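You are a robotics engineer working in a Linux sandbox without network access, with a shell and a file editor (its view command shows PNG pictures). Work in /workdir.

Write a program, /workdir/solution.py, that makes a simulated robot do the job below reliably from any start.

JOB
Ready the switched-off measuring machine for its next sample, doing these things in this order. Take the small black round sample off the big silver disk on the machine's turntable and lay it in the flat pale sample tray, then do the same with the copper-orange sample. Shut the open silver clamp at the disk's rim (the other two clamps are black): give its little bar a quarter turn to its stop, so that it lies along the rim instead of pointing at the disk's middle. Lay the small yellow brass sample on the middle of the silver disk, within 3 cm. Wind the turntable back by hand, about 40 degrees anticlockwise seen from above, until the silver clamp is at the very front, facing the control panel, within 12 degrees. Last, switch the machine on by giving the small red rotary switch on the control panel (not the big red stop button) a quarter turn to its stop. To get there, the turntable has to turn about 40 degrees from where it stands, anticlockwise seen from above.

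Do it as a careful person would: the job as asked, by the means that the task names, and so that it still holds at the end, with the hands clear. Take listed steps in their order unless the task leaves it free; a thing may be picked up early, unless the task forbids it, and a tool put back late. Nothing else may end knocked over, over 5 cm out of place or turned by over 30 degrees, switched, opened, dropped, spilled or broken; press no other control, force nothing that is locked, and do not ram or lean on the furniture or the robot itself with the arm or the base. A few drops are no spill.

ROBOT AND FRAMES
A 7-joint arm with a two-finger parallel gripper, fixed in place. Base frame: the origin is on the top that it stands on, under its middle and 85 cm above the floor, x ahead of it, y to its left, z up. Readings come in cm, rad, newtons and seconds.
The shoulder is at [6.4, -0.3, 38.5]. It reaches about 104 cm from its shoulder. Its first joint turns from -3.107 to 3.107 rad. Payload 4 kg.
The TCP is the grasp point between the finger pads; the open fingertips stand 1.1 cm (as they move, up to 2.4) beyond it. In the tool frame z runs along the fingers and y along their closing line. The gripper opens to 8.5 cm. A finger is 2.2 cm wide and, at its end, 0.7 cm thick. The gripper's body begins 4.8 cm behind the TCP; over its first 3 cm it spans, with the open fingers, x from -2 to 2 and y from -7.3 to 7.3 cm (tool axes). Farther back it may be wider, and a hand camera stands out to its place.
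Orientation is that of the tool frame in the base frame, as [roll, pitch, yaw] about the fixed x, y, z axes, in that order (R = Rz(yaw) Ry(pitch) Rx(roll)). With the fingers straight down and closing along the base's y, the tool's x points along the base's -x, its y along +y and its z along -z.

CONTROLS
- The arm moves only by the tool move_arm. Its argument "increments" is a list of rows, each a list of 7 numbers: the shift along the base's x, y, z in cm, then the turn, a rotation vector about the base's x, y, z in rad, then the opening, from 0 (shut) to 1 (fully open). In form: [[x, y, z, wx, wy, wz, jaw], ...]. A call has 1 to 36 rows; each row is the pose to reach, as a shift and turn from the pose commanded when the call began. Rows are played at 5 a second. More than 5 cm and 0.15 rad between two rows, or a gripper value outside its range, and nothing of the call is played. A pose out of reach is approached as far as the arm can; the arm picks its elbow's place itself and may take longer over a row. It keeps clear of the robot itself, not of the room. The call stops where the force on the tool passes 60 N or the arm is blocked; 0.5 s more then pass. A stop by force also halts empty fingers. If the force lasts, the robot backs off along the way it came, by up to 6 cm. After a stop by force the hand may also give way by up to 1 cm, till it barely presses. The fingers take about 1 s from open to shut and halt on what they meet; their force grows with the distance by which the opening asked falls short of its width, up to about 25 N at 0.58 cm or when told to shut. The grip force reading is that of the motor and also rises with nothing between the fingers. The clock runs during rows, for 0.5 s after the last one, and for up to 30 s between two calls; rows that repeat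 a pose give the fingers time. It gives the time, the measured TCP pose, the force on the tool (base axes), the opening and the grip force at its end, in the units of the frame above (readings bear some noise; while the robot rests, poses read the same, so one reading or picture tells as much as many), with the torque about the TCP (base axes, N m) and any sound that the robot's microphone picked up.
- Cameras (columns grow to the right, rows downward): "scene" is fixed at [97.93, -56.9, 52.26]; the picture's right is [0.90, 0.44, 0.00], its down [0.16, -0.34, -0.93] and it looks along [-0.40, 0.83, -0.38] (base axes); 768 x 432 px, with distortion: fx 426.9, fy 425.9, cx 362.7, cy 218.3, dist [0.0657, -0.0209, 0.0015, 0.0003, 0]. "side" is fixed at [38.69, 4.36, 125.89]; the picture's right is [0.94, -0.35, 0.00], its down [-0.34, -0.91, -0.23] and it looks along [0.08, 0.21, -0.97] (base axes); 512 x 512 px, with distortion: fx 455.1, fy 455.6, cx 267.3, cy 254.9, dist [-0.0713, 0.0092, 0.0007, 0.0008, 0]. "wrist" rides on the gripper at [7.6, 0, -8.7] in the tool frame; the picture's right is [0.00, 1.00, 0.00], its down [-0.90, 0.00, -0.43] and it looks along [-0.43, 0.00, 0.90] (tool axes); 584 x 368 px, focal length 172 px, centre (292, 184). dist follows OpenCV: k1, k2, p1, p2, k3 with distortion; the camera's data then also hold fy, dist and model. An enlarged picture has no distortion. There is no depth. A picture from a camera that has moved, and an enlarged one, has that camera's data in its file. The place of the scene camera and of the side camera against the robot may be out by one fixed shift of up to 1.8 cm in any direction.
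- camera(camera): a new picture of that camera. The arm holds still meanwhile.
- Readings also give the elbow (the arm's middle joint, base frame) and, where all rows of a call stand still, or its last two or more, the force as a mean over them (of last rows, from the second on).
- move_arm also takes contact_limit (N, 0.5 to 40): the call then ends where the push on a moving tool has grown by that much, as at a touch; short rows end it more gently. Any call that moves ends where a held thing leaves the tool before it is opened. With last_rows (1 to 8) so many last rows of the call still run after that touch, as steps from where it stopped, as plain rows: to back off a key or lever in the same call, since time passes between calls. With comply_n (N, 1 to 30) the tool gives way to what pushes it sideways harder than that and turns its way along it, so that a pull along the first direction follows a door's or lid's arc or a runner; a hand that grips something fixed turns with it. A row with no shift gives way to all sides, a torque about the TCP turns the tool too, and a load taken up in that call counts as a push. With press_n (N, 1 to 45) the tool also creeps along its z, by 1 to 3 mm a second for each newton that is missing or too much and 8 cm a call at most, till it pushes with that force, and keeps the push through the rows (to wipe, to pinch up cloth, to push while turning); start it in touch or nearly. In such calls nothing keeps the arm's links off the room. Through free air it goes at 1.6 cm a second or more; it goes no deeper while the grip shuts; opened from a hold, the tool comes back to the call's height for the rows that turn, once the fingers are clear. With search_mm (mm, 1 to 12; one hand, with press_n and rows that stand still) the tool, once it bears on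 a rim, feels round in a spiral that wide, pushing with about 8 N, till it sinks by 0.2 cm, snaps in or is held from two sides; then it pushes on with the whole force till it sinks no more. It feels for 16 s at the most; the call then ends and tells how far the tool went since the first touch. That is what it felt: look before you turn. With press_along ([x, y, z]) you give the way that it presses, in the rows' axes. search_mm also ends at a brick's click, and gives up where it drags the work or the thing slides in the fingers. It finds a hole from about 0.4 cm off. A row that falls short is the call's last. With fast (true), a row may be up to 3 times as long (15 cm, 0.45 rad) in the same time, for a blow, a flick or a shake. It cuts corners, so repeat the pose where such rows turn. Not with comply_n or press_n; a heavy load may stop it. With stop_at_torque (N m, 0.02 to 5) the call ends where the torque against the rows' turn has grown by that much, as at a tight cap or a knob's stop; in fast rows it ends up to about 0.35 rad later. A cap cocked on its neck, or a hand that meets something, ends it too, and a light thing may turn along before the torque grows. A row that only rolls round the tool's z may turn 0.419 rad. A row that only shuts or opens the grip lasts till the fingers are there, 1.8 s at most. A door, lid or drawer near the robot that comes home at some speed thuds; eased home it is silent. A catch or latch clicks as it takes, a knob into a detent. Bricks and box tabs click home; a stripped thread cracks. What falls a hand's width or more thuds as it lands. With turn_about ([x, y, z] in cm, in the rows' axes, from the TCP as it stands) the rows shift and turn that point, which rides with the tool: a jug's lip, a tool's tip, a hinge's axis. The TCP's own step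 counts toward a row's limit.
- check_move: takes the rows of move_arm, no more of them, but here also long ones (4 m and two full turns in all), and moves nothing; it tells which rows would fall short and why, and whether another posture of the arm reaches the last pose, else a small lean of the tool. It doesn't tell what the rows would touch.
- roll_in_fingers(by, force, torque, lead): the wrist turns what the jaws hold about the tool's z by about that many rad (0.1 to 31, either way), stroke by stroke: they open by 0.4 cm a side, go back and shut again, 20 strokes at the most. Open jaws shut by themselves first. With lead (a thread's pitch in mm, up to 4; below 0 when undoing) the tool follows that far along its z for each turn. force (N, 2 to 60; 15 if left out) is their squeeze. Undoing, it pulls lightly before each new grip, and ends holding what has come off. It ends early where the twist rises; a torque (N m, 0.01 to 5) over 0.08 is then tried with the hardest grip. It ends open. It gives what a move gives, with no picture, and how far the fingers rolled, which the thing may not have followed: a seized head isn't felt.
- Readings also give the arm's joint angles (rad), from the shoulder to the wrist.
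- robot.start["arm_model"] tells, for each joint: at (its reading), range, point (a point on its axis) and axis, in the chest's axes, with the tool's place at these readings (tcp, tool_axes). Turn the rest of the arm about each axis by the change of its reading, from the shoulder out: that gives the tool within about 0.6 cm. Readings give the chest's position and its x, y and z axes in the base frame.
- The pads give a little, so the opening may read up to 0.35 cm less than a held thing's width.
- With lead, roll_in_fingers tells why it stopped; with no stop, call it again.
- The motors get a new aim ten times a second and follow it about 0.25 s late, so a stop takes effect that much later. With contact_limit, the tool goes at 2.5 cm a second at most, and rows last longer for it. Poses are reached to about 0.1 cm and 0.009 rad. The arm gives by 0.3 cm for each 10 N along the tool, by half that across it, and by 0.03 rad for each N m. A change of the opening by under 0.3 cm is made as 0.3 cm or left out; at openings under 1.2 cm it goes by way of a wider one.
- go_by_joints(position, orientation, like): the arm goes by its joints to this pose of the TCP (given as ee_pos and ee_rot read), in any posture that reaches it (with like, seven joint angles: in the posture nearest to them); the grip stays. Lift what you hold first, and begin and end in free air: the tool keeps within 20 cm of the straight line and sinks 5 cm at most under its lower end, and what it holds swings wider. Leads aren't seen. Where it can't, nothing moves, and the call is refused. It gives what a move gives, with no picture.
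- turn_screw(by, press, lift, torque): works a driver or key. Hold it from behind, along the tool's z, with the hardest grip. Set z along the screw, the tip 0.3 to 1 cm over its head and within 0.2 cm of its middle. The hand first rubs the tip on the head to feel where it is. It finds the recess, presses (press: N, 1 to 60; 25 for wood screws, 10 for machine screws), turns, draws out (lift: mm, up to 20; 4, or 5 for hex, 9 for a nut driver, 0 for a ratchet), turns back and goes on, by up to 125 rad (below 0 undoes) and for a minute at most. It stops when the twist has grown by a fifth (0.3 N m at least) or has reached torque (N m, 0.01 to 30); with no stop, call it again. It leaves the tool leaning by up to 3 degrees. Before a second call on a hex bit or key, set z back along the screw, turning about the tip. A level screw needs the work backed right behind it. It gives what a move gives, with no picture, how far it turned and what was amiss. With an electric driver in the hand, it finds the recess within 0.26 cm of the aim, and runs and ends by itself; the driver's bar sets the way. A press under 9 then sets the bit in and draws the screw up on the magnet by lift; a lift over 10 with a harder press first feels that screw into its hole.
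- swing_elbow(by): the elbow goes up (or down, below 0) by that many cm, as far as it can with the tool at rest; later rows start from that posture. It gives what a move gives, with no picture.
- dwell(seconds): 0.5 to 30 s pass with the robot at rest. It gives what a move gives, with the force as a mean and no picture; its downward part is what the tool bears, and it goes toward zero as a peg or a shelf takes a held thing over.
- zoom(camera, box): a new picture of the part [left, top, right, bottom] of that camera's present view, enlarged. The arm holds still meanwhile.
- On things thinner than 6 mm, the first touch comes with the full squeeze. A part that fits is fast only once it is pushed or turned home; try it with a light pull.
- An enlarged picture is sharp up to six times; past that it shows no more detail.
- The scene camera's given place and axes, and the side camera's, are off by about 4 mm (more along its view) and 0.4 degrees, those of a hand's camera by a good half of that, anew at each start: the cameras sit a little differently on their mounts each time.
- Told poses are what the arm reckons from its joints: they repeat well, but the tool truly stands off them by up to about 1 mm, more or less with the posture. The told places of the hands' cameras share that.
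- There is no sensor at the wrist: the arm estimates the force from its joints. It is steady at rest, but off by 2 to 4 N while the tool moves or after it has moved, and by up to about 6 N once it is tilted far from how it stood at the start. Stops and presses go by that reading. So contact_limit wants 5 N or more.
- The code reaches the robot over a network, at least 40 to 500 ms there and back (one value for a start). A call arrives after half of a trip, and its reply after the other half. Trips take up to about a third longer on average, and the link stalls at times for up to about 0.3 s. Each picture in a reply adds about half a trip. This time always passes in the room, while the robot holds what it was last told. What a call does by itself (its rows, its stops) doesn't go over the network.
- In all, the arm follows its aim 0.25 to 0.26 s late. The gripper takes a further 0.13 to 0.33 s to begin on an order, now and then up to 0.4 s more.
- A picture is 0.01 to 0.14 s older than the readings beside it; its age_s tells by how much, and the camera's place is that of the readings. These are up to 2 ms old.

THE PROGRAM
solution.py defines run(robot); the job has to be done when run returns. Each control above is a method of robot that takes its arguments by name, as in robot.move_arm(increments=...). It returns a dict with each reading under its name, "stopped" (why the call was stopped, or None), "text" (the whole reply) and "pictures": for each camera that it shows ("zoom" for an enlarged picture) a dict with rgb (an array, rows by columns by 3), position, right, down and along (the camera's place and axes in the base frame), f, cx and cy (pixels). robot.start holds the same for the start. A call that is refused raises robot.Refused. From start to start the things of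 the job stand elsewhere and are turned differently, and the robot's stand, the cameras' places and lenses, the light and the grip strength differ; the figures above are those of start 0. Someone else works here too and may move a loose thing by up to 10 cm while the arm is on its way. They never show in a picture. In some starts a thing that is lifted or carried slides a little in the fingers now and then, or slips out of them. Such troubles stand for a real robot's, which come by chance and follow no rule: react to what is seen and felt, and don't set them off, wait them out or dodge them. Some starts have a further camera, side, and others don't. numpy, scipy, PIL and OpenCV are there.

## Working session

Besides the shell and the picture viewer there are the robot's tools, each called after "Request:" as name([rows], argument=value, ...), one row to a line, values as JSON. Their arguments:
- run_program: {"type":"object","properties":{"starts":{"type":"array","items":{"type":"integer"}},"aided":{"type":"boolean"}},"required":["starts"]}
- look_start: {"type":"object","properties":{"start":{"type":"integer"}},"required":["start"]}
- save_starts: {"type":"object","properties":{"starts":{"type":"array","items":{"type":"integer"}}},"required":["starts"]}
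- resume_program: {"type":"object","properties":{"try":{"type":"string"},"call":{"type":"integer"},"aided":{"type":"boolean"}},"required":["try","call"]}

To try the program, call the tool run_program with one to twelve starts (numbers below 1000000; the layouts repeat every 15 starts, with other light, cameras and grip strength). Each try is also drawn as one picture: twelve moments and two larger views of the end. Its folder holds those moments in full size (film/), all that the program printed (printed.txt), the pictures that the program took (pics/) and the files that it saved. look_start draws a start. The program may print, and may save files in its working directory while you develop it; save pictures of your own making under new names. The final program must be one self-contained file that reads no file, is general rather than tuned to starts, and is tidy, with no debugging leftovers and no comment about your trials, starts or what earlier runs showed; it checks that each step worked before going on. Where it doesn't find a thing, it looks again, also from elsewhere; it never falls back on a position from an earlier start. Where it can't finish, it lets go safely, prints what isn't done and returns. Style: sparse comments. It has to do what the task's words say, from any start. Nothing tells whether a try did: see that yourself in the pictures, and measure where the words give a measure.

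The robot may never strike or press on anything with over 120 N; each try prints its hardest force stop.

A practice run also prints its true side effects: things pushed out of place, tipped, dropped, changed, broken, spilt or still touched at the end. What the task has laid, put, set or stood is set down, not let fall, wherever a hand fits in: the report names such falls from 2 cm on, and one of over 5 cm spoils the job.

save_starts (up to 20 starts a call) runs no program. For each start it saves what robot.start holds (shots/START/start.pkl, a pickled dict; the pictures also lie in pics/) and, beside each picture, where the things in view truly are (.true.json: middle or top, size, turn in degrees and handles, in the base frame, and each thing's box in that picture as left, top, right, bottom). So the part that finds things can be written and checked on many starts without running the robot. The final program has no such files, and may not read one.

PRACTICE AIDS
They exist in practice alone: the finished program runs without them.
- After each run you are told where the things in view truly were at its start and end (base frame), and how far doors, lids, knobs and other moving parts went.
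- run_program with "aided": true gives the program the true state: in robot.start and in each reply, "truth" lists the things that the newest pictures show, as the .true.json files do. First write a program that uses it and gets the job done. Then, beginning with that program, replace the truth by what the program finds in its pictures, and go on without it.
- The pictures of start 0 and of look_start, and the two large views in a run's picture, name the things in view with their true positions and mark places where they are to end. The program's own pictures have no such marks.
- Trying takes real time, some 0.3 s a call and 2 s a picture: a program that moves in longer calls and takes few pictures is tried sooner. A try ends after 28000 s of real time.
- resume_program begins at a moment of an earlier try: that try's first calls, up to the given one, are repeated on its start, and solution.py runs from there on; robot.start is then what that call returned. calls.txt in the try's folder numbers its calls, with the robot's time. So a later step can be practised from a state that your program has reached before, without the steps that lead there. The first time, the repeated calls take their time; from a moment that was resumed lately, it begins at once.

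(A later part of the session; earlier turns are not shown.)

```bash
cd /workdir; cat src/d_job.py
```

```text
class Scene:
    """What has been seen so far, in the machine's frame."""

    def __init__(self):
        self.clamp = FRONT - 40
        self.tray = None
        self.strangers = []  # the other things in the tray, in the tray's frame
        self.samples = {}    # (x, y, height of what it lies on)

    def others(self):
        return list(self.tray.to_base(np.reshape(self.strangers, (-1, 3)))) if self.tray else []

    def obstacles(self, without=None):
        things = [post(CLAMP_RADIUS * unit(self.clamp + turn), 2.1, 0, BAR_TOP + 0.2, 0.3) for turn in CLAMP_SPACING]
        if self.tray:
            things.append([*self.tray.origin[:2], *TRAY_HALF, 0, self.tray.place[2], 0, TRAY_FLOOR, 0.1])
            for side in (*np.eye(2), *-np.eye(2)):
                middle = self.tray.to_base([*(side * (TRAY_HALF - 0.2)), 0])
                things.append([*middle[:2], *np.where(side, 0.2, TRAY_HALF), 0, self.tray.place[2], 0, TRAY_RIM, 0.35])
        spots = self.others() + [spot for kind, spot in self.samples.items() if kind != without]
        return WORKPLACE + things + [post(spot, SAMPLE_RADIUS, 0, spot[2] + 1.3) for spot in spots]

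    def floor_at(self, xy, without, level=0.0):
        """The height that a sample seen at about this level lies at there; far below the bench if there is none."""
        obstacles = np.array(self.obstacles(without))
        below = gaps(np.array([[*xy, 0], [*xy, level - 1]]), obstacles).min(0) <= 0
        return obstacles[below, 7].max(initial=-99)

    def free_spots(self, spots, without):
        higher = [thing for thing in self.obstacles(without) if thing[7] > spots[0, 2] + 0.1]
        return spots[gaps(spots + [0, 0, 0.1], higher).min(1) > SAMPLE_RADIUS + 0.4]

    def in_tray(self, spot, margin):
        return self.tray is not None and np.all(np.abs(self.tray.from_base(spot)[:2]) < TRAY_HALF - margin)

    def sightings(self, view, middle, half):
        """What looks like a sample in this part of the view, as (weight, kind, spot), the surest first."""
        found = []
        lookalikes = [post(at, 2.0, 0, 1) for at in self.others()]
        lookalikes += [post(at, 3.3, 0, 1) for colour, at in COLOURED_CONTROLS if colour == "red"]
        for level in (DISK_TOP, STAGE_TOP) if middle[1] > -30 else (0, PANEL_TOP, DISPLAY_TOP):
            plan = Plan(view, middle, half, level + 1.2, 10)
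            for xy in plan.rounds():
                kind = plan.kind_at(xy)
                floor = self.floor_at(xy, kind, level)
                if kind and abs(floor - level) < 1.8 and gaps(np.array([*xy, 0.5]), lookalikes).min() > 0:
                    top = view.on_level(view.project([*xy, level + 1.2]), floor + THICKNESS[kind])[0]
                    spot, score = match_round(view, np.array([*top[:2], floor]), THICKNESS[kind])
                    found.append(((score - ROUND) / (SURELY_ROUND - ROUND), kind, spot))
        return sorted(found, key=lambda sighting: -sighting[0])

    def note_coloured(self, sightings):
        self.samples.update({kind: spot for weight, kind, spot in sightings[::-1] if kind != "black" and weight > 1})

    def note_tray(self, view, middle, reach):
        """Notes the tray and whatever else lies in it; tells whether it was seen."""
        place = match_tray(view, middle, reach)
        if place is None:
            return False
        before = self.tray.place[2] if self.tray else 0
        self.tray = Frame(*place[:2], before + wrap(place[2] - before, 180))
        for xy in Plan(view, place, 12, TRAY_FLOOR + 1.1, 10).rounds(0.41):  # the rim's corners score less
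            spot, known = np.array([*xy, TRAY_FLOOR]), self.others() + list(self.samples.values())
            if self.in_tray(spot, SAMPLE_RADIUS) and all(np.linalg.norm(spot - other) > 2.5 for other in known):
                self.strangers.append(self.tray.from_base(spot))
        return True


class Job:
    """The steps of the job."""

    def __init__(self, robot):
        self.hand = Hand(robot)
        self.eye = Eye(robot, self.hand)
        self.scene = Scene()
        self.located = False

    def go(self, goals):
        """Moves through free air to one of the poses, unless a held sample slips out on the way."""
        hand, obstacles = self.hand, self.scene.obstacles()
        for _ in range(3):
            loaded, before = hand.loaded, hand.state
            if hand.travel(goals, obstacles) or loaded != hand.loaded:
                return
            if hand.state is not before:
                hand.move(shifted(hand.pose, 2, 1), contact_limit=15)
            elif hand.travel([shifted(hand.pose, back, 8) for back in (0, 8, -8)], obstacles):
                hand.untwist(slack=0.1)
        raise Failure("the way is blocked")

    def go_and_face(self, place, distance, side=0):
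        """Brings the hand camera to where it sees a place on the bench past the fingers."""
        hand, goals = self.hand, []
        loaded = hand.loaded
        for tilt, turn in itertools.product((30, 20, 40, 10, 0), (0, 25, -25)):
            pose = np.array([*place, hand.outward(place) + side + turn, tilt], float)
            pose[:3] -= tool_axes(pose) @ (CAMERA_MOUNT + distance * np.array([-0.14, 0, 0.99]))
            goals.append(pose)
        if hand.pose[1] > GATE[1] + 3:
            self.go(GATE)
        if hand.loaded == loaded:
            self.go(goals)
        if hand.loaded == loaded:
            hand.untwist()

    def carry_across(self, places):
        """Carries a sample low and level over the control panel, if that way is free."""
        hand, here = self.hand, self.hand.pose
        routes = [[here, *([*place, heading, tilt] for place in places)]
                  for tilt in (here[4], 42) for heading in range(60, 136, 15)]
        route = hand.choose(routes, self.scene.obstacles(), hand.width, True, 0.15 * np.arange(len(routes)))
        if route is not None:
            hand.move(*route[1:], rest=1)

    def look_from(self, pose, middle=None, half=0.0):
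        self.go(pose)
        self.hand.untwist()
        return self.eye.look(middle, half)

    def spot_machine(self):
        """Roughly where the machine stands, from the fixed cameras or by turning the hand's."""
        hand = self.hand
        for view in self.eye.overviews():
            if frame := match_panel(view):
                return frame
        first = hand.pose
        for turn in (60, -60, 120, -120):
            if not hand.move(first + [0, 0, 0, turn, 0], rest=1, contact_limit=15):
                if frame := match_panel(self.eye.look()):
                    return frame
        raise Failure("the control panel isn't in sight")

    def locate(self):
        hand, eye = self.hand, self.eye
        hand.frame = self.spot_machine()
        self.located = True
        hand.swing_to(PANEL_VIEWS[0][0])
        for shift in ((0, 0, 0, 0, 0), (3, -3, 4, -15, 0), (-3, -2, 6, 10, -5)):
            if rough := match_panel(self.look_from(np.add(PANEL_VIEWS[0][0], shift))):
                hand.frame = hand.frame.then(rough)
                if eye.calibrate([self.look_from(np.add(pose, shift), *aim) for pose, *aim in PANEL_VIEWS]):
                    return
        raise Failure("the control panel can't be measured")

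    def survey(self):
        scene = self.scene
        for pose, middle, half in BENCH_VIEWS[:2]:
            view = self.look_from(pose, middle, half)
            scene.note_tray(view, middle, half)
            scene.note_coloured(scene.sightings(view, middle, half + 6))
        if not scene.tray:
            self.find_tray()
        self.find_clamp()
        self.find_sample("copper", np.array([0, 0, DISK_TOP]))

    def find_tray(self):
        """Looks for the tray from where the hand is, then from above it, then all over the bench."""
        scene, loaded = self.scene, self.hand.loaded
        for side in (None, 0, 35) if scene.tray else ():
            if side is not None:
                self.go_and_face(scene.tray.origin, 32, side)
            middle = scene.tray.origin
            if self.hand.loaded != loaded or scene.note_tray(self.eye.look(middle, 20), middle, 13):
                return
        for pose, middle, half in BENCH_VIEWS:
            if scene.note_tray(self.look_from(pose, middle, half), middle, half) or self.hand.loaded != loaded:
                return
        raise Failure("the tray isn't in sight")

    def tray_has_moved(self):
        tray = self.scene.tray
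        view, middle = self.eye.look(tray.origin, 18), [*tray.origin[:2], TRAY_RIM]
        _, staying = search(view, TRAY_OUTLINE, middle, 0.5, [tray.place[2]], 4, crisp=True)
        _, best = search(view, TRAY_OUTLINE, middle, 12, tray.place[2] + np.arange(-30, 31, 3), 4, crisp=True)
        return best > max(0.25, 1.5 * staying)

    def lookouts(self, near):
        """Views that between them cover every place a sample may be, the likeliest first."""
        on_machine = near[1] > -30
        for side in () if on_machine else (0, 35):
            with contextlib.suppress(Failure):
                self.go_and_face(near, 26, side)
            yield self.eye.look(near, 15), near, 20
        machine = STAGE_VIEWS + DISK_VIEWS if near[1] < -DISK_RADIUS else DISK_VIEWS + STAGE_VIEWS
        for pose, middle, half in machine + BENCH_VIEWS if on_machine else BENCH_VIEWS + machine:
            yield self.look_from(pose, middle, half), middle, half + 4

    def find_sample(self, kind, near, rescues=3):
        """Looks till the sample is seen clearly once, or less clearly in the same place from several sides."""
        scene, sightings, best = self.scene, [], 0
        self.hand.grip(GRASP_OPENING)
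        scene.samples.pop(kind, None)
        for view, middle, half in self.lookouts(near):
            latest = scene.sightings(view, middle, half)
            scene.note_coloured(latest)
            latest = [(weight, spot) for weight, seen, spot in latest if seen == kind]
            sightings += latest
            for _, spot in latest:
                support = sum(weight for weight, other in sightings if np.linalg.norm((other - spot)[:2]) < 0.8)
                if support > best:
                    best, likeliest = support, spot
            if best > 1:
                break
        if best > 0.45:
            scene.samples[kind] = likeliest
            return likeliest
        if rescues and self.clear_gap(kind):
            return self.find_sample(kind, self.under_fingers(0), rescues - 1)
        raise Failure(f"the {kind} sample isn't in sight")

    def clear_gap(self, kind):
        """Lays a sample that stands on edge behind the panel flat on the bench; tells whether one was seen there."""
        hand = self.hand
        x = match_gap(self.look_from(*LEDGE_VIEW), LEDGE_VIEW[1][0])
        if x is None:
            return False
        there = pinch_pose((x, GAP_Y), LEDGE_TOP + 0.1, 90, 0, 2 * SAMPLE_RADIUS)
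        self.go(shifted(there, 0, 7))
        hand.move(there, step=0.4, rest=1, contact_limit=8)
        if abs(hand.grip(0) - 2 * SAMPLE_RADIUS) > 0.7:
            hand.grip(GRASP_OPENING)
        hand.move(shifted(there, 0, 12), step=1.2)
        self.lay_on_bench(kind, 60)
        return True

    def plan_pinch(self, spots, tilts, obstacles, width, loaded=True, spacing=10, bias=None):
        """A route (here, hover, just above, there) that brings the fingertips to one of the spots."""
        here, routes, costs = self.hand.pose, [], []
        exits = EXITS if len(spots) == 1 else EXITS[:1]
        for spot, spot_cost in zip(spots, np.zeros(len(spots)) if bias is None else bias):
            outward = self.hand.outward(spot)
            for turn, tilt in itertools.product(range(-80, 101, spacing), tilts):
                pose = pinch_pose(spot[:2], spot[2] + 0.15, outward + turn, tilt, 2 * SAMPLE_RADIUS)
                for rank, (above, hover) in enumerate(exits):
                    routes.append([here, shifted(pose, *hover), shifted(pose, *above), pose])
                    costs.append(spot_cost + 0.3 * (turn / 90) ** 2 + 0.03 * abs(tilt - tilts[0]) + 0.1 * rank)
        return self.hand.choose(routes, obstacles, width, loaded, np.array(costs)) if routes else None

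    def plan_taking(self, kind, tilts):
        """A route to the sample, if there is one, and the opening to go with."""
        spot, obstacles = self.scene.samples[kind], self.scene.obstacles(kind)
        if (route := self.plan_pinch([spot], tilts, obstacles, GRASP_OPENING)) is not None:
            return route, GRASP_OPENING
        for rise, loaded in itertools.product((0, 0.7), (True, False)):  # it may be leaning on something
            route = self.plan_pinch([spot + [0, 0, rise]], ANY_TILT, obstacles, NARROW_OPENING, loaded, spacing=3)
            if route is not None:
                break
        return route, NARROW_OPENING

    def pick(self, kind, tilts):
        """Takes the sample from where it was seen, looking again on the way; tells whether it is in the hand."""
        hand, scene = self.hand, self.scene
        spot = scene.samples[kind]
        route, opening = self.plan_taking(kind, tilts)
        if route is None:
            hand.untwist(slack=0.1)
            return False
        if opening != hand.opening:
            hand.grip(opening)

        def aim(waypoint):
            return route[waypoint] + [*(scene.samples[kind] - spot), 0, 0]

        def still_there():
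            seen, score = match_round(self.eye.look(spot, 6), spot, THICKNESS[kind])
            if score > ROUND:
                scene.samples[kind] = seen
            return score > ROUND

        if hand.move(aim(1), rest=1) or not still_there():
            return False
        if not hand.move(aim(2), step=1.0, rest=1, contact_limit=12) and still_there():
            hand.move(aim(2), aim(3), step=0.3, rest=1, contact_limit=8)
            if hand.pose[2] < aim(3)[2] + 0.5 and abs(hand.grip(0) - 2 * SAMPLE_RADIUS) > 0.5:
                hand.grip(opening)
        hand.move(aim(2), aim(1), step=1.2)
        return hand.loaded

    def set_down(self, kind, route, floor, disturbed=None):
        """Follows the route, lowers the held sample till it rests, and lets go."""
        hand = self.hand
        hover, above, there = route[1:]
        if hand.move(hover, rest=1):
            return
        if not (hand.move(above, step=1.5, rest=1, contact_limit=12) or disturbed and disturbed()) and hand.loaded:
            hand.move(shifted(there, 0, -0.5), step=0.15, contact_limit=6)
            if hand.loaded:
                self.scene.samples[kind] = self.under_fingers(floor)
            hand.grip(NARROW_OPENING)
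        hand.move(above, hover, step=1.2)

    def under_fingers(self, floor):
        pose = self.hand.pose
        return np.array([*(pose[:3] + tool_axes(pose) @ [-1.1, 0, fingertip(2 * SAMPLE_RADIUS)])[:2], floor])

    def plan_laying(self, kind, spots, middle, tilt):
        """A route to a free one of the spots. The sample lies level at the tilt it was taken with."""
        spots, obstacles = self.scene.free_spots(spots, kind), self.scene.obstacles(kind)
        bias = 0.04 * np.linalg.norm(spots - middle, axis=1)
        for changes in ((0, 10), (-10, 20), (-20, 30)):
            route = self.plan_pinch(spots, np.add(tilt, changes).clip(0, 62), obstacles, NARROW_OPENING, bias=bias)
            if route is not None:
                return route
        raise Failure(f"there is no room for the {kind} sample")

    def lay_in_tray(self, kind):
        hand, scene = self.hand, self.scene
        tilt = hand.pose[4]
        grid = np.array(list(itertools.product(np.arange(-7, 7.1), np.arange(-4, 4.1), [TRAY_FLOOR])))
        if hand.pose[1] > CROSSING[1, 1]:
            self.carry_across(CROSSING)
        for attempt in range(4):
            if hand.loaded:
                self.go_and_face(scene.tray.origin, 29)
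            if hand.loaded:
                self.find_tray()
            if hand.loaded:
                route = self.plan_laying(kind, scene.tray.to_base(grid), scene.tray.origin, tilt)
                self.set_down(kind, route, TRAY_FLOOR, self.tray_has_moved if attempt < 2 else None)
            if not hand.loaded:
                return
        raise Failure(f"the {kind} sample can't be laid in the tray")

    def lay_on_disk(self, kind):
        hand, middle = self.hand, np.array([0, 0, DISK_TOP])
        tilt = hand.pose[4]
        if hand.pose[1] < CROSSING[2, 1]:
            self.carry_across(CROSSING[:0:-1])
        for _ in range(3):
            if hand.loaded:
                self.go(GATE)
            if hand.loaded:
                hand.untwist()
            if hand.loaded:
                self.set_down(kind, self.plan_laying(kind, middle[None], middle, tilt), DISK_TOP)
            if not hand.loaded:
                return
        raise Failure(f"the {kind} sample can't be laid on the disk")

    def lay_on_bench(self, kind, tilt):
        hand, middle = self.hand, np.array([25.0, -58, 0])
        spots = middle + np.array(list(itertools.product(range(-16, 17, 4), range(-8, 9, 4), [0])))
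        for _ in range(3):
            if hand.loaded:
                self.go_and_face(middle, 29)
            if hand.loaded:
                self.set_down(kind, self.plan_laying(kind, spots, middle, tilt), 0)
            if not hand.loaded:
                return
        raise Failure(f"the {kind} sample can't be laid on the bench")

    def lies_in_tray(self, kind):
        scene = self.scene
        if scene.samples[kind][2] > PANEL_TOP - 1:
            return False
        self.find_tray()
        spot = scene.samples[kind]
        return scene.in_tray(spot, SAMPLE_RADIUS) and scene.floor_at(spot[:2], kind) < TRAY_RIM

    def lies_on_disk(self, kind):
        return np.linalg.norm(self.scene.samples[kind] - [0, 0, DISK_TOP]) < 2

    def transfer(self, kind, usual_place, tilts, lay, arrived):
        """Moves a sample until it is seen lying where it belongs. One that has fallen there is laid anew."""
        samples, laid = self.scene.samples, False
        near = samples.get(kind, np.array(usual_place, float))
        for left in range(8, -1, -1):
            near = self.find_sample(kind, near)
            if (laid or not left) and arrived(kind):
                return
            if left and self.pick(kind, tilts):
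                del samples[kind]
                lay(kind)
                laid, near = kind in samples, samples.get(kind, self.under_fingers(0))
        raise Failure(f"the {kind} sample isn't in its place")

    def twist(self, xy, tip_height, headings, tilts, opening):
        """Pinches a bar from above and turns it clockwise to its stop."""
        hand = self.hand

        def pose(heading, tilt):
            tip = tool_axes([0, 0, 0, heading, tilt])[:, 2] * fingertip(1.0)
            return np.array([*([*xy, tip_height] - tip), heading, tilt])

        first = pose(headings[0], tilts[0])
        hand.grip(opening)
        self.go(shifted(first, 0, 3))
        if not hand.move(first, step=0.3, rest=1, contact_limit=8) and 0.5 < hand.grip(0) < 1.6:
            arc = [pose(*angles) for angles in np.linspace((headings[0], tilts[0]), (headings[1] - 4, tilts[1]), 30)]
            hand.move(*arc, rest=1, stop_at_torque=0.9)
        hand.grip(opening)
        hand.move(shifted(hand.pose, 0, 4), step=1.0)

    def find_clamp(self):
        """The silver clamp's pivot, and how far its bar is from lying along the rim."""
        for offset, tilt in ((0, 20), (0, 32), (22, 20), (-22, 20), (44, 20), (66, 20)):
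            angle = self.scene.clamp + offset
            pose = [*(21 * unit(angle)), 22, angle + 180, tilt]
            if found := match_clamp(self.look_from(pose, [*(CLAMP_RADIUS * unit(angle)), BAR_TOP], 7), angle):
                self.scene.clamp = bearing(found[0])
                return found
        raise Failure("the silver clamp isn't in sight")

    def shut_clamp(self):
        for attempt in range(4):
            pivot, bar = self.find_clamp()
            if bar < 6:
                return
            if attempt < 3:
                shut = self.scene.clamp + 90
                self.twist(pivot, BAR_TOP - 0.45, (shut + bar, shut), (7 * bar / 90, 0), 2.6)
        raise Failure("the clamp's bar doesn't turn")

    def push_turntable(self, tilt):
        """Pushes the silver clamp's lug round to the front with one finger of the open hand."""
        hand, first = self.hand, self.scene.clamp

        def pose(angle, lead):
            xy = RING_RADIUS * unit(angle) + (lead + (FULL_OPEN - LUG_WIDTH) / 2) * unit(angle + 90)
            return pinch_pose(xy, RING_TOP + 0.3, angle + 180, tilt, FULL_OPEN)

        hand.grip(FULL_OPEN)
        aim, reached = pose(first, -1.2), first
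        self.go(shifted(aim, 0, 4))
        stopped = hand.move(aim, step=0.4, rest=1, contact_limit=8)
        for _ in range(30):
            reached = max(first, bearing(hand.pose) - bearing(pose(0, 0)))
            if stopped or reached > FRONT - 2:
                break
            lead = (aim - pose(reached, 0))[:2] @ unit(reached + 90)
            moving = reached > first + 1.5
            goal = pose(min(reached + (4 if moving or lead < 1.5 else 2), FRONT), lead)
            stopped, aim = hand.move(goal, step=0.3, aim=aim), goal
        hand.move(pose(reached, -1.2), step=1.0, aim=None if stopped else aim)
        hand.move(shifted(hand.pose, 0, 4), step=1.0)
        self.scene.clamp = reached

    def wind_turntable(self):
        for tilt in (20, 26, 14, 20, None):
            self.find_clamp()
            short = FRONT - self.scene.clamp
            if abs(short) < (7 if tilt and short > 0 else 11):
                return
            if tilt is None or short < 0:
                raise Failure("the silver clamp isn't at the front")
            self.push_turntable(tilt)

    def find_switch(self):
        """The red switch's pivot, and how far it has yet to turn."""
        self.hand.grip(5)
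        for z, heading in ((12, 100), (14, 70), (16, 120)):
            if found := match_switch(self.look_from([*SWITCH, z, heading, -6], [*SWITCH, BLADE_TOP], 4)):
                return found
        raise Failure("the red switch isn't in sight")

    def switch_on(self):
        for attempt in range(4):
            pivot, blade = self.find_switch()
            if blade < 6:
                return
            if attempt < 3:
                self.twist(pivot, BLADE_TOP - 1.2, (SWITCH_ON + blade, SWITCH_ON), (-6, -6), 2.8)
        raise Failure("the red switch doesn't turn")

    def withdraw(self):
        """Sets down whatever is still held, and takes the hand clear."""
        if self.located:
            self.lay_on_bench("held", max(self.hand.pose[4], 45))
            self.go(PANEL_VIEWS[0][0])


def run(robot):
    job = Job(robot)
    steps = [
        ("find the machine", job.locate),
        ("find the tray and the clamp", job.survey),
        *((f"lay the {kind} sample in the tray",
           lambda kind=kind: job.transfer(kind, (0, 0, DISK_TOP), TILTS_FOR_TRAY, job.lay_in_tray, job.lies_in_tray))
          for kind in ("black", "copper")),
        ("shut the silver clamp", job.shut_clamp),
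        ("lay the brass sample on the disk",
         lambda: job.transfer("brass", (30, -58, 0), TILTS_FOR_DISK, job.lay_on_disk, job.lies_on_disk)),
        ("wind the turntable back", job.wind_turntable),
        ("switch the machine on", job.switch_on),
    ]
    try:
        while steps:
            steps[0][1]()
            steps.pop(0)
    except (Failure, robot.Refused) as trouble:
        print(f"Stopped: {trouble}. Not done: {'; '.join(name for name, _ in steps)}.")
    try:
        job.withdraw()
    except (Failure, robot.Refused) as trouble:
        print(f"The hand couldn't withdraw: {trouble}.")
```

```bash
cd /workdir; cat src/a_head.py src/b_hand.py
```

```text
"""Readies the measuring machine for its next sample.

Lengths are in cm and angles in degrees. Work is done in the machine's frame: the origin is under
the turntable's middle at bench height, x runs along the control panel and y away from it.
A pose is (x, y, z, heading, tilt): the fingers lean by tilt from straight down towards heading,
and their closing line stays level.
"""
import contextlib
import copy
import itertools

import cv2
import numpy as np
from scipy import ndimage
from scipy.optimize import least_squares, minimize
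from scipy.spatial.transform import Rotation

FULL_OPEN, FOLDED_SPAN = 8.52, 24.5
CAMERA_MOUNT = np.array([7.6, 0, -8.7])
SAMPLE_RADIUS = 2.0
THICKNESS = {"black": 1.4, "copper": 1.0, "brass": 1.2}
DISK_TOP, DISK_RADIUS = 14.8, 15.1
TRAY_HALF, TRAY_FLOOR, TRAY_RIM = np.array([10.0, 6.75]), 0.25, 0.9
RING_TOP, RING_RADIUS = 13.1, 19.4
STAGE_TOP, DISPLAY_TOP, PANEL_TOP = 9.1, 6.2, 3.0
LEDGE_TOP, GAP_Y = 2.45, -30.7  # the ledge in front of the stage, and the gap between it and the panel
CLAMP_RADIUS, BAR_TOP, LUG_WIDTH = 16.15, 15.5, 2.3
CLAMP_SPACING = (0, 123.5, 240.5)
SWITCH, BLADE_TOP, SWITCH_ON = np.array([-22.3, -34.3]), 5.3, 45.0
FRONT = -90.0
HIT = 100.0  # the cost of a route that touches something
ROUND, SURELY_ROUND = 0.33, 0.57  # scores of a sample's outline

COLOURS = {"red": (356, 16, 0.42), "yellow": (44, 16, 0.35), "green": (145, 28, 0.25), "blue": (217, 22, 0.28),
           "copper": (18, 10, 0.4), "brass": (45, 15, 0.4)}  # hue, its spread, least saturation
COLOURED_CONTROLS = [("blue", (6.6, -43.2, 3.6)), ("green", (16.6, -43.2, 3.6)), ("yellow", (21.6, -43.2, 3.6)),
                     ("red", (21.0, -35.3, 5.8)), ("red", (-22.3, -34.3, 4.2))]

GRASP_OPENING, NARROW_OPENING = 5.8, 5.0
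TILTS_FOR_TRAY, TILTS_FOR_DISK = (50, 42, 60), (42, 34, 50, 60)
ANY_TILT = (50, 54, 58, 62, 66, 46, 42, 34, 22, 10)
# Ways out of a grasp, by two points that each lie so far back and up from it.
EXITS = [((0, 2.5), (6, 6)), ((0, 1.3), (9, 3)), ((0, 0.6), (9, 1.5)), ((0, 0.6), (14, 2)), ((0, 0.6), (17, 1)),
         ((0, 7), (2, 10)), ((0.9, 2), (3, 9)), ((1.7, 2), (3.5, 9)), ((2.6, 2), (4.5, 9))]
GATE = (0, -22, 22, 70, 35)
CROSSING = np.array([(-6.5, -20, 19), (-8.5, -28, 12.5), (-2, -37, 9), (7, -50, 7.5)])

# A pose of the hand, the middle of what it looks at, and how far around that.
DISK_VIEWS = [(pose, (0, 0, 15), 17) for pose in
              ((0, -20, 27, 90, 35), (5, -21, 24, 100, 45), (-5, -21, 24, 75, 48), (0, -15, 22, 90, 52))]
LEDGE_VIEW = ((-5, -38, 12, 90, 25), (-5, -30, 3), 12)
STAGE_VIEWS = [((0, -32, 26, 80, 25), (0, -20, 9), 26), ((-4, -38, 19, 80, 12), (-4, -30, 3), 14), LEDGE_VIEW]
BENCH_VIEWS = [((8, -55, 25, 5, 20), (22, -55, 0), 24), ((28, -55, 24, 5, 35), (44, -55, 0), 24),
               ((28, -42, 24, 20, 25), (42, -44, 0), 22), ((28, -64, 24, -5, 25), (42, -62, 0), 22),
               ((0, -54, 26, 70, 25), (0, -50, 0), 30)]
PANEL_VIEWS = [((0, -44, 22, 80, 25), (0, -39, 3), 28), ((12, -53, 13, 70, 45), (14, -41, 3), 11),
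               ((9, -45, 14, 0, 15), (14, -41, 3), 11), ((8, -55, 25, 5, 20), (16, -43, 3), 14)]


def box(x0, x1, y0, y1, z0, z1, berth=1.0):
    """An obstacle: middle, half sizes, corner radius, turn, heights, and the room it is given."""
    return [(x0 + x1) / 2, (y0 + y1) / 2, (x1 - x0) / 2, (y1 - y0) / 2, 0, 0, z0, z1, berth]


def post(xy, radius, z0, z1, berth=0.4):
    return [xy[0], xy[1], 0, 0, radius, 0, z0, z1, berth]


WORKPLACE = [
    box(-99, 99, -72, -31, -9, 0, 0.1),                # bench
    box(-29.5, 26.5, -46.4, -32, 0, PANEL_TOP, 0.4),   # control panel
    box(-8.1, 1.7, -45.9, -39.4, 0, 3.8, 0.4),         # its keys
    box(5.4, 22.9, -44.4, -42, 0, 3.8, 0.4),
    box(-15, 15.5, -38.5, -32.3, 0, 4.1, 0.6),         # sloping display
    box(-15, 15.5, -36.4, -32.3, 0, 5.1, 0.6),
    box(-15, 15.5, -34.4, -32.3, 0, DISPLAY_TOP, 0.6),
    post((21.3, -35.3), 2.5, 0, 7.2, 1.0),             # stop button
    post((-22.6, -41.3), 1.5, 0, 5.4),                 # dials
    post((-13.0, -41.3), 1.5, 0, 5.4),
    post(SWITCH, 1.5, 0, BLADE_TOP),
    box(-36, 22, -32, -25, 0, LEDGE_TOP, 0.1),         # ledge
    box(-36, 22, -25, 25, 0, STAGE_TOP, 0.1),          # stage
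    box(-14, 14, -27.1, -25, 6.4, STAGE_TOP, 0.2),     # its overhang
    box(-0.4, 0.6, -27.2, -25, 5.0, 5.9, 0.1),         # its cables
    box(0.6, 1.5, -27.9, -26.7, 5.0, 5.7, 0.1),
    box(1.5, 3.3, -28.8, -27.4, 5.0, 6.3, 0.1),
    box(3.3, 14, -29.3, -27.1, 5.5, 9.5, 0.1),
    box(-33, -19, -13, 9, 0, 13),                      # belt pulleys
    post((0, 0), RING_RADIUS, 0, RING_TOP, 0.1),
    post((0, 0), DISK_RADIUS, 0, DISK_TOP, 0.1),
    box(-15.2, -8.9, -3.8, 2.5, 25.1, 31),             # probe
    box(-9, -7.8, -1.6, -0.8, 25.7, 27.8, 0.6),
    post((-12.3, -0.2), 3.3, 30, 47, 1.0),
    box(-26, -15, -1.5, 12, 26.8, 43),                 # its bracket
    box(-42, -22, 7, 16, 26.8, 50),
    box(-42, -11, 2, 14, 46, 85),                      # its carriage
    box(-13, -4.5, 0.5, 8, 38.5, 62, 0.6),             # its leads
    box(8.4, 12, -2.7, 5, 23.8, 35),                   # sensor head
    box(11.3, 32, -4.4, 15, 23.9, 42),
    box(5, 13, -3.2, 4, 34.5, 43, 0.6),                # its leads
    box(7, 36, 0.5, 15, 42, 85),                       # its carriage
    box(-60, 70, 13, 40, 40, 62),                      # gantry
    box(-70, -38, -20, 8, 0, 52),                      # air hoses
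    box(52.5, 66, -40, -31.5, 0, 28),                  # spray bottle
    post((80, -53), 15.5, 0, 8, 1.0),                  # spare disk
]


class Failure(Exception):
    """A step can't be finished."""


def unit(angle):
    angle = np.radians(angle)
    return np.stack([np.cos(angle), np.sin(angle)], -1)


def bearing(vector):
    return np.degrees(np.arctan2(vector[..., 1], vector[..., 0]))


def wrap(angle, period=360):
    return (angle + period / 2) % period - period / 2


def about_z(angle):
    return Rotation.from_euler("z", angle, degrees=True).as_matrix()


def tool_axes(pose):
    """The tool's x, y and z as columns, for one pose or many."""
    pose = np.asarray(pose, float)
    ch, sh = np.moveaxis(unit(pose[..., 3]), -1, 0)
    ct, st = np.moveaxis(unit(pose[..., 4]), -1, 0)
    return np.stack([np.stack([ch * ct, sh, ch * st], -1),
                     np.stack([sh * ct, -ch, sh * st], -1),
                     np.stack([st, 0 * st, -ct], -1)], -2)


def fingertip(width):
    """How far the fingertips stand beyond the TCP at this opening."""
    return np.sqrt(5.715 ** 2 - (width / 2 - 0.6) ** 2) - 3.3


def pinch_pose(xy, z, heading, tilt, width):
    """The pose that brings the lowest edge of the fingertips to this place."""
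    pose = np.array([*xy, z, heading, tilt], float)
    pose[:3] -= tool_axes(pose) @ [-1.1 * np.clip(tilt / 20, -1, 1), 0, fingertip(width)]
    return pose


def shifted(pose, back=0.0, up=0.0):
    return pose + [*(-back * unit(pose[3])), up, 0, 0]


def hand_spheres(width):
    """The hand as spheres (x, y, z, radius) in the tool frame."""
    half, tip = width / 2, fingertip(width)
    spheres = [(0, 0, z, 3.9) for z in (-12.5, -15, -18, -21, -24)] + [(0, 0, -27, 4.6), (0, 0, -31, 5.6)]
    spheres += [(8.3, 0, -10.2, 2.0), (5.6, 0, -11.6, 1.0)]
    for side in (-1, 1):
        spheres += [(0, 2.2 * side, -7, 2.3), (0, 1.2 * side, -10.5, 3.2)]
        spheres += [(6.2, y * side, -15.5, 1.9) for y in (1, 3.2)]
        spheres += [(-4.6, 0.8 * side, z, 1.2) for z in (-9.1, -11.3)]
        knuckle, joint = np.array([5.2 + 0.13 * width, -8.4]), np.array([half + 2.1, tip - 4.9])
        for x in (-1, 1):
            spheres += [(1.05 * x, y * side, z, 1.0) for y, z in np.linspace(knuckle, joint, 4)]
            spheres += [(0.75 * x, (half + 0.35) * side, tip - z, 0.35) for z in (0.35, 1.0)]
            spheres += [(0.5 * x, (half + 0.7) * side, tip - z, 0.65) for z in (1.2, 2.4, 3.6)]
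    return np.array(spheres)


def gaps(points, obstacles):
    """Distances from points (..., 3) to each obstacle (last axis)."""
    x, y, half_x, half_y, radius, turn, z0, z1, _ = np.asarray(obstacles, np.float32).T
    points = points.astype(np.float32)
    cos, sin = unit(turn).T
    dx, dy, z = points[..., :1] - x, points[..., 1:2] - y, points[..., 2:]
    a, b = np.abs(dx * cos + dy * sin) - half_x, np.abs(dy * cos - dx * sin) - half_y

    def corner(u, v):
        return np.sqrt(np.maximum(u, 0) ** 2 + np.maximum(v, 0) ** 2) + np.minimum(np.maximum(u, v), 0)

    return corner(corner(a, b) - radius, np.maximum(z0 - z, z - z1))


class Frame:
    """Where the machine stands in the robot's base frame."""

    def __init__(self, x=0.0, y=0.0, yaw=0.0):
        self.place = (x, y, yaw)
        self.origin, self.axes = np.array([x, y, 0.0]), about_z(yaw)

    def from_base(self, points):
        return (np.asarray(points) - self.origin) @ self.axes

    def to_base(self, points):
        return np.asarray(points) @ self.axes.T + self.origin

    def then(self, inner):
        return Frame(*self.to_base(inner.origin)[:2], self.place[2] + inner.place[2])


class Chain:
    """The arm's kinematics in the base frame, for many postures at once."""

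    def __init__(self, start):
        model, chest = start["arm_model"], np.array(start["chest position"])
        self.rest, self.limits = np.array(model["at"]), np.array(model["range"]).T
        self.points, self.tcp = model["point"] + chest, model["tcp"] + chest
        self.axes, self.tool = np.array(model["axis"]), np.array(model["tool_axes"]).T
        links = np.linalg.norm(np.diff([*self.points[1::2], self.tcp], axis=0), axis=1)
        self.reach, self.hand_length = links[0] + links[1], links[2]

    def forward(self, joints):
        turn, shift = np.tile(np.eye(3), (len(joints), 1, 1)), np.zeros((len(joints), 3))
        points, axes = [], []
        for point, axis, angle in zip(self.points, self.axes, (joints - self.rest).T):
            points.append(turn @ point + shift)
            axes.append(turn @ axis)
            turn = turn @ Rotation.from_rotvec(angle[:, None] * axis).as_matrix()
            shift = points[-1] - turn @ point
        return turn @ self.tcp + shift, turn @ self.tool, np.stack(points, 1), np.stack(axes, 1)

    def follow(self, joints, places, turns, rounds=2):
        """Moves the joints as little as possible towards the poses, as the arm's controller does."""
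        for left in range(rounds, -1, -1):
            tcp, tool, points, axes = self.forward(joints)
            twist = Rotation.from_matrix(turns @ tool.transpose(0, 2, 1)).as_rotvec()
            error = np.hstack([(places - tcp) / 100, twist])
            if not left:
                return joints, points, np.abs(error).max(1)
            jacobian = np.concatenate([np.cross(axes, tcp[:, None] - points) / 100, axes], 2)
            normal = jacobian.transpose(0, 2, 1) @ jacobian + 1e-4 * np.eye(6)
            step = (jacobian @ np.linalg.solve(normal, error[..., None]))[..., 0]
            joints = np.clip(joints + step / np.maximum(1, np.abs(step).max(1, keepdims=True) / 0.4), *self.limits)

    def room(self, joints):
        return np.minimum(joints - self.limits[0], self.limits[1] - joints).min(1)


def along(routes, step=2.5, turn=7.0):
    """Poses at short steps along routes (..., waypoints, 5), without the first."""
    legs = []
    for a, b in itertools.pairwise(np.moveaxis(np.asarray(routes, float), -2, 0)):
        change = b - a
        size = max(np.linalg.norm(change[..., :3], axis=-1).max() / step,
                   np.linalg.norm(change[..., 3:], axis=-1).max() / turn)
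        if size > 0 or not legs:
            legs.append(np.linspace(a, b, int(size) + 2)[1:])
    return np.concatenate(legs)


def crowding(points, radii, obstacles):
    """A cost for spheres (..., n, 3) coming near the obstacles; it passes HIT where they touch."""
    clearance = (gaps(points, obstacles) - radii[:, None].astype(np.float32)).min(-2)
    berth = np.array(obstacles)[:, -1]
    return (np.exp(-clearance.clip(0) / berth) + HIT * (clearance < 0) * (1 - clearance)).sum(-1)


def hand_crowding(poses, width, obstacles, loaded=False):
    spheres = hand_spheres(width)
    axes = tool_axes(poses)
    points, radii = poses[..., None, :3] + spheres[:, :3] @ np.swapaxes(axes, -1, -2), spheres[:, 3]
    if loaded:
        middle = poses[..., :3] + axes @ [-1.1, 0, fingertip(2 * SAMPLE_RADIUS)]
        rim = np.column_stack([(SAMPLE_RADIUS - 0.4) * unit(np.arange(0, 360, 36)), np.full(10, 0.45)])
        points, radii = np.concatenate([points, middle[..., None, :] + rim], -2), np.append(radii, [0.4] * 10)
    return crowding(points, radii, obstacles)


class Hand:
    """Moves the arm in the machine's frame, rehearsing routes against the obstacles first."""

    def __init__(self, robot):
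        self.robot, self.state = robot, robot.start
        self.chain, self.frame = Chain(robot.start), Frame()
        self.opening = FULL_OPEN

    @property
    def width(self):
        return self.state["grip_width"]

    @property
    def loaded(self):
        return self.opening == 0 and self.width > 0.6

    @property
    def joints(self):
        return np.array(self.state["joint angles"])

    @property
    def turn(self):
        return Rotation.from_euler("xyz", self.state["ee_rot"]).as_matrix()

    @property
    def pose(self):
        place, axes = self.frame.from_base(self.state["ee_pos"]), self.frame.axes.T @ self.turn
        roughly = self.outward(place) + np.degrees(self.joints[6]) / 2
        heading = roughly + wrap(bearing(axes[:, 1]) + 90 - roughly)
        return np.array([*place, heading, np.degrees(np.arctan2(axes[:2, 2] @ unit(heading), -axes[2, 2]))])

    def outward(self, place):
        """The heading that points from the shoulder to this place."""
        return bearing(np.asarray(place)[..., :2] - self.frame.from_base(self.chain.points[0])[:2])

    def in_base(self, poses):
        return self.frame.to_base(poses[..., :3]), self.frame.axes @ tool_axes(poses)

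    def move(self, *route, step=4.0, turn=7.5, rest=0, aim=None, **options):
        """Goes straight through the poses; tells why it was stopped, if it was.

        An arm that pushes lags behind the pose it was last given, which then has to be passed as aim.
        """
        poses = along([self.pose if aim is None else aim, *route], step, turn)
        poses = np.vstack([poses, np.tile(poses[-1], (rest, 1))])
        for part in np.array_split(poses, -(-len(poses) // 36)):
            here, facing = (self.state["ee_pos"], self.turn) if aim is None else self.in_base(aim)
            places, turns = self.in_base(part)
            rows = np.column_stack([places - here, Rotation.from_matrix(turns @ facing.T).as_rotvec(),
                                    np.full(len(part), self.opening / FULL_OPEN)])
            self.state = self.robot.move_arm(increments=rows.tolist(), **options)
            if stopped := self.state["stopped"]:
                if self.loaded and abs(self.width - 2 * SAMPLE_RADIUS) > 0.2:
                    self.grip(0)  # shows whether anything is still between the fingers
                return stopped
        return None

    def grip(self, opening):
        self.opening = opening
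        self.state = self.robot.move_arm(increments=[[0, 0, 0, 0, 0, 0, opening / FULL_OPEN]] * 3)
        return self.width

    def arm_cost(self, routes, obstacles):
        """What the routes cost the arm: nearness to obstacles and to joint limits, and poses out of reach."""
        joints, cost = np.tile(self.joints, (len(routes), 1)), np.zeros(len(routes))
        share = np.linspace(0, 1, 7)[:, None]
        for poses in along(routes, 4.0, 9.0):
            joints, points, error = self.chain.follow(joints, *self.in_base(poses), rounds=3)
            elbow, wrist = points[:, None, 3], points[:, None, 5]
            forearm = self.frame.from_base(elbow + share * (wrist - elbow))
            strain = np.exp(-self.chain.room(joints) / 0.12) + np.exp((0.3 - np.abs(joints[:, 3])) / 0.12)
            strain += np.exp((30 - elbow[:, 0, 2]) / 10) + HIT * (error > 0.01)
            cost = np.maximum(cost, crowding(forearm, np.full(7, 5.5), obstacles) + strain)
        return cost

    def wrist(self, poses):
        return poses[..., :3] - self.chain.hand_length * tool_axes(poses)[..., 2]

    def choose(self, routes, obstacles, width, loaded, bias):
        """The best of the routes, which all begin at the present pose, or None if none is free."""
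        routes = np.asarray(routes, float)
        span = np.linalg.norm(self.frame.to_base(self.wrist(routes[:, -1])) - self.chain.points[1], axis=1)
        strain = np.maximum(span - self.chain.reach + 2, (FOLDED_SPAN - span) / 2 + 1)
        cost = bias + np.exp(strain.clip(max=9)) + hand_crowding(routes[:, -1], width, obstacles, loaded)
        short = np.argsort(cost)[:150]
        crowded = np.array([hand_crowding(poses, width, obstacles, loaded) for poses in along(routes[short], 2.0)])
        at_first = hand_crowding(routes[0, 0], width, obstacles, loaded)
        crowded = np.maximum(crowded - at_first * (at_first > HIT), 0)
        cost = cost[short] + crowded.max(0) + crowded.mean(0) + self.arm_cost(routes[short], obstacles)
        return routes[short[cost.argmin()]] if cost.min() < HIT else None

    def travel(self, goals, obstacles):
        """Goes by a free route to one of the poses, the first for choice; tells whether it got there."""
        here, routes, costs = self.pose, [], []
        for rank, goal in enumerate(np.reshape(goals, (-1, 5)).astype(float)):
            for back, up, away, above in itertools.product((0, 6, 14), (0, 4, 10), (0, 8), (0, 8)):
                routes.append([here, shifted(here, back, up), shifted(goal, away, above), goal])
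                costs.append(0.1 * rank + 0.01 * (back + up + away + above))
        route = self.choose(routes, obstacles, self.width, self.loaded, np.array(costs))
        return route is not None and not self.move(*route[1:], rest=1)

    def swing_to(self, pose):
        """Goes to the pose by the joints, ending with the elbow up; tells whether that was possible."""
        joints = self.upright(np.asarray(pose, float))
        place, turn = self.in_base(np.asarray(pose, float))
        try:
            self.state = self.robot.go_by_joints(position=place.tolist(), like=joints.tolist(),
                                                 orientation=Rotation.from_matrix(turn).as_euler("xyz").tolist())
        except self.robot.Refused:
            return False
        return not self.state["stopped"]

    def upright(self, pose):
        """The joint angles for the pose with the elbow up and the forearm least twisted."""
        outward = self.outward(self.wrist(pose))
        joints = np.radians([[wrap(outward + self.frame.place[2]), 35, 0, 100, 0, 45 - pose[4], pose[3] - outward]])
        for _ in range(20):
            joints[:, 2] /= 2
            if abs(joints[0, 4]) > 1.9:
                joints[:, 4:] = wrap(joints[:, 4:] * [1, -1, 1] + [np.pi, 0, np.pi], 2 * np.pi)
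            joints = self.chain.follow(joints, *self.in_base(pose[None]))[0]
        return joints[0]

    def untwist(self, slack=0.5):
        """Undoes the drift of the elbow and the wrist that straight moves leave."""
        drift = np.abs(self.upright(self.pose) - self.joints)
        if (drift[2] > slack or drift.max() > 3 * slack) and not self.swing_to(self.pose):
            self.state = self.robot.swing_elbow(by=20)
```

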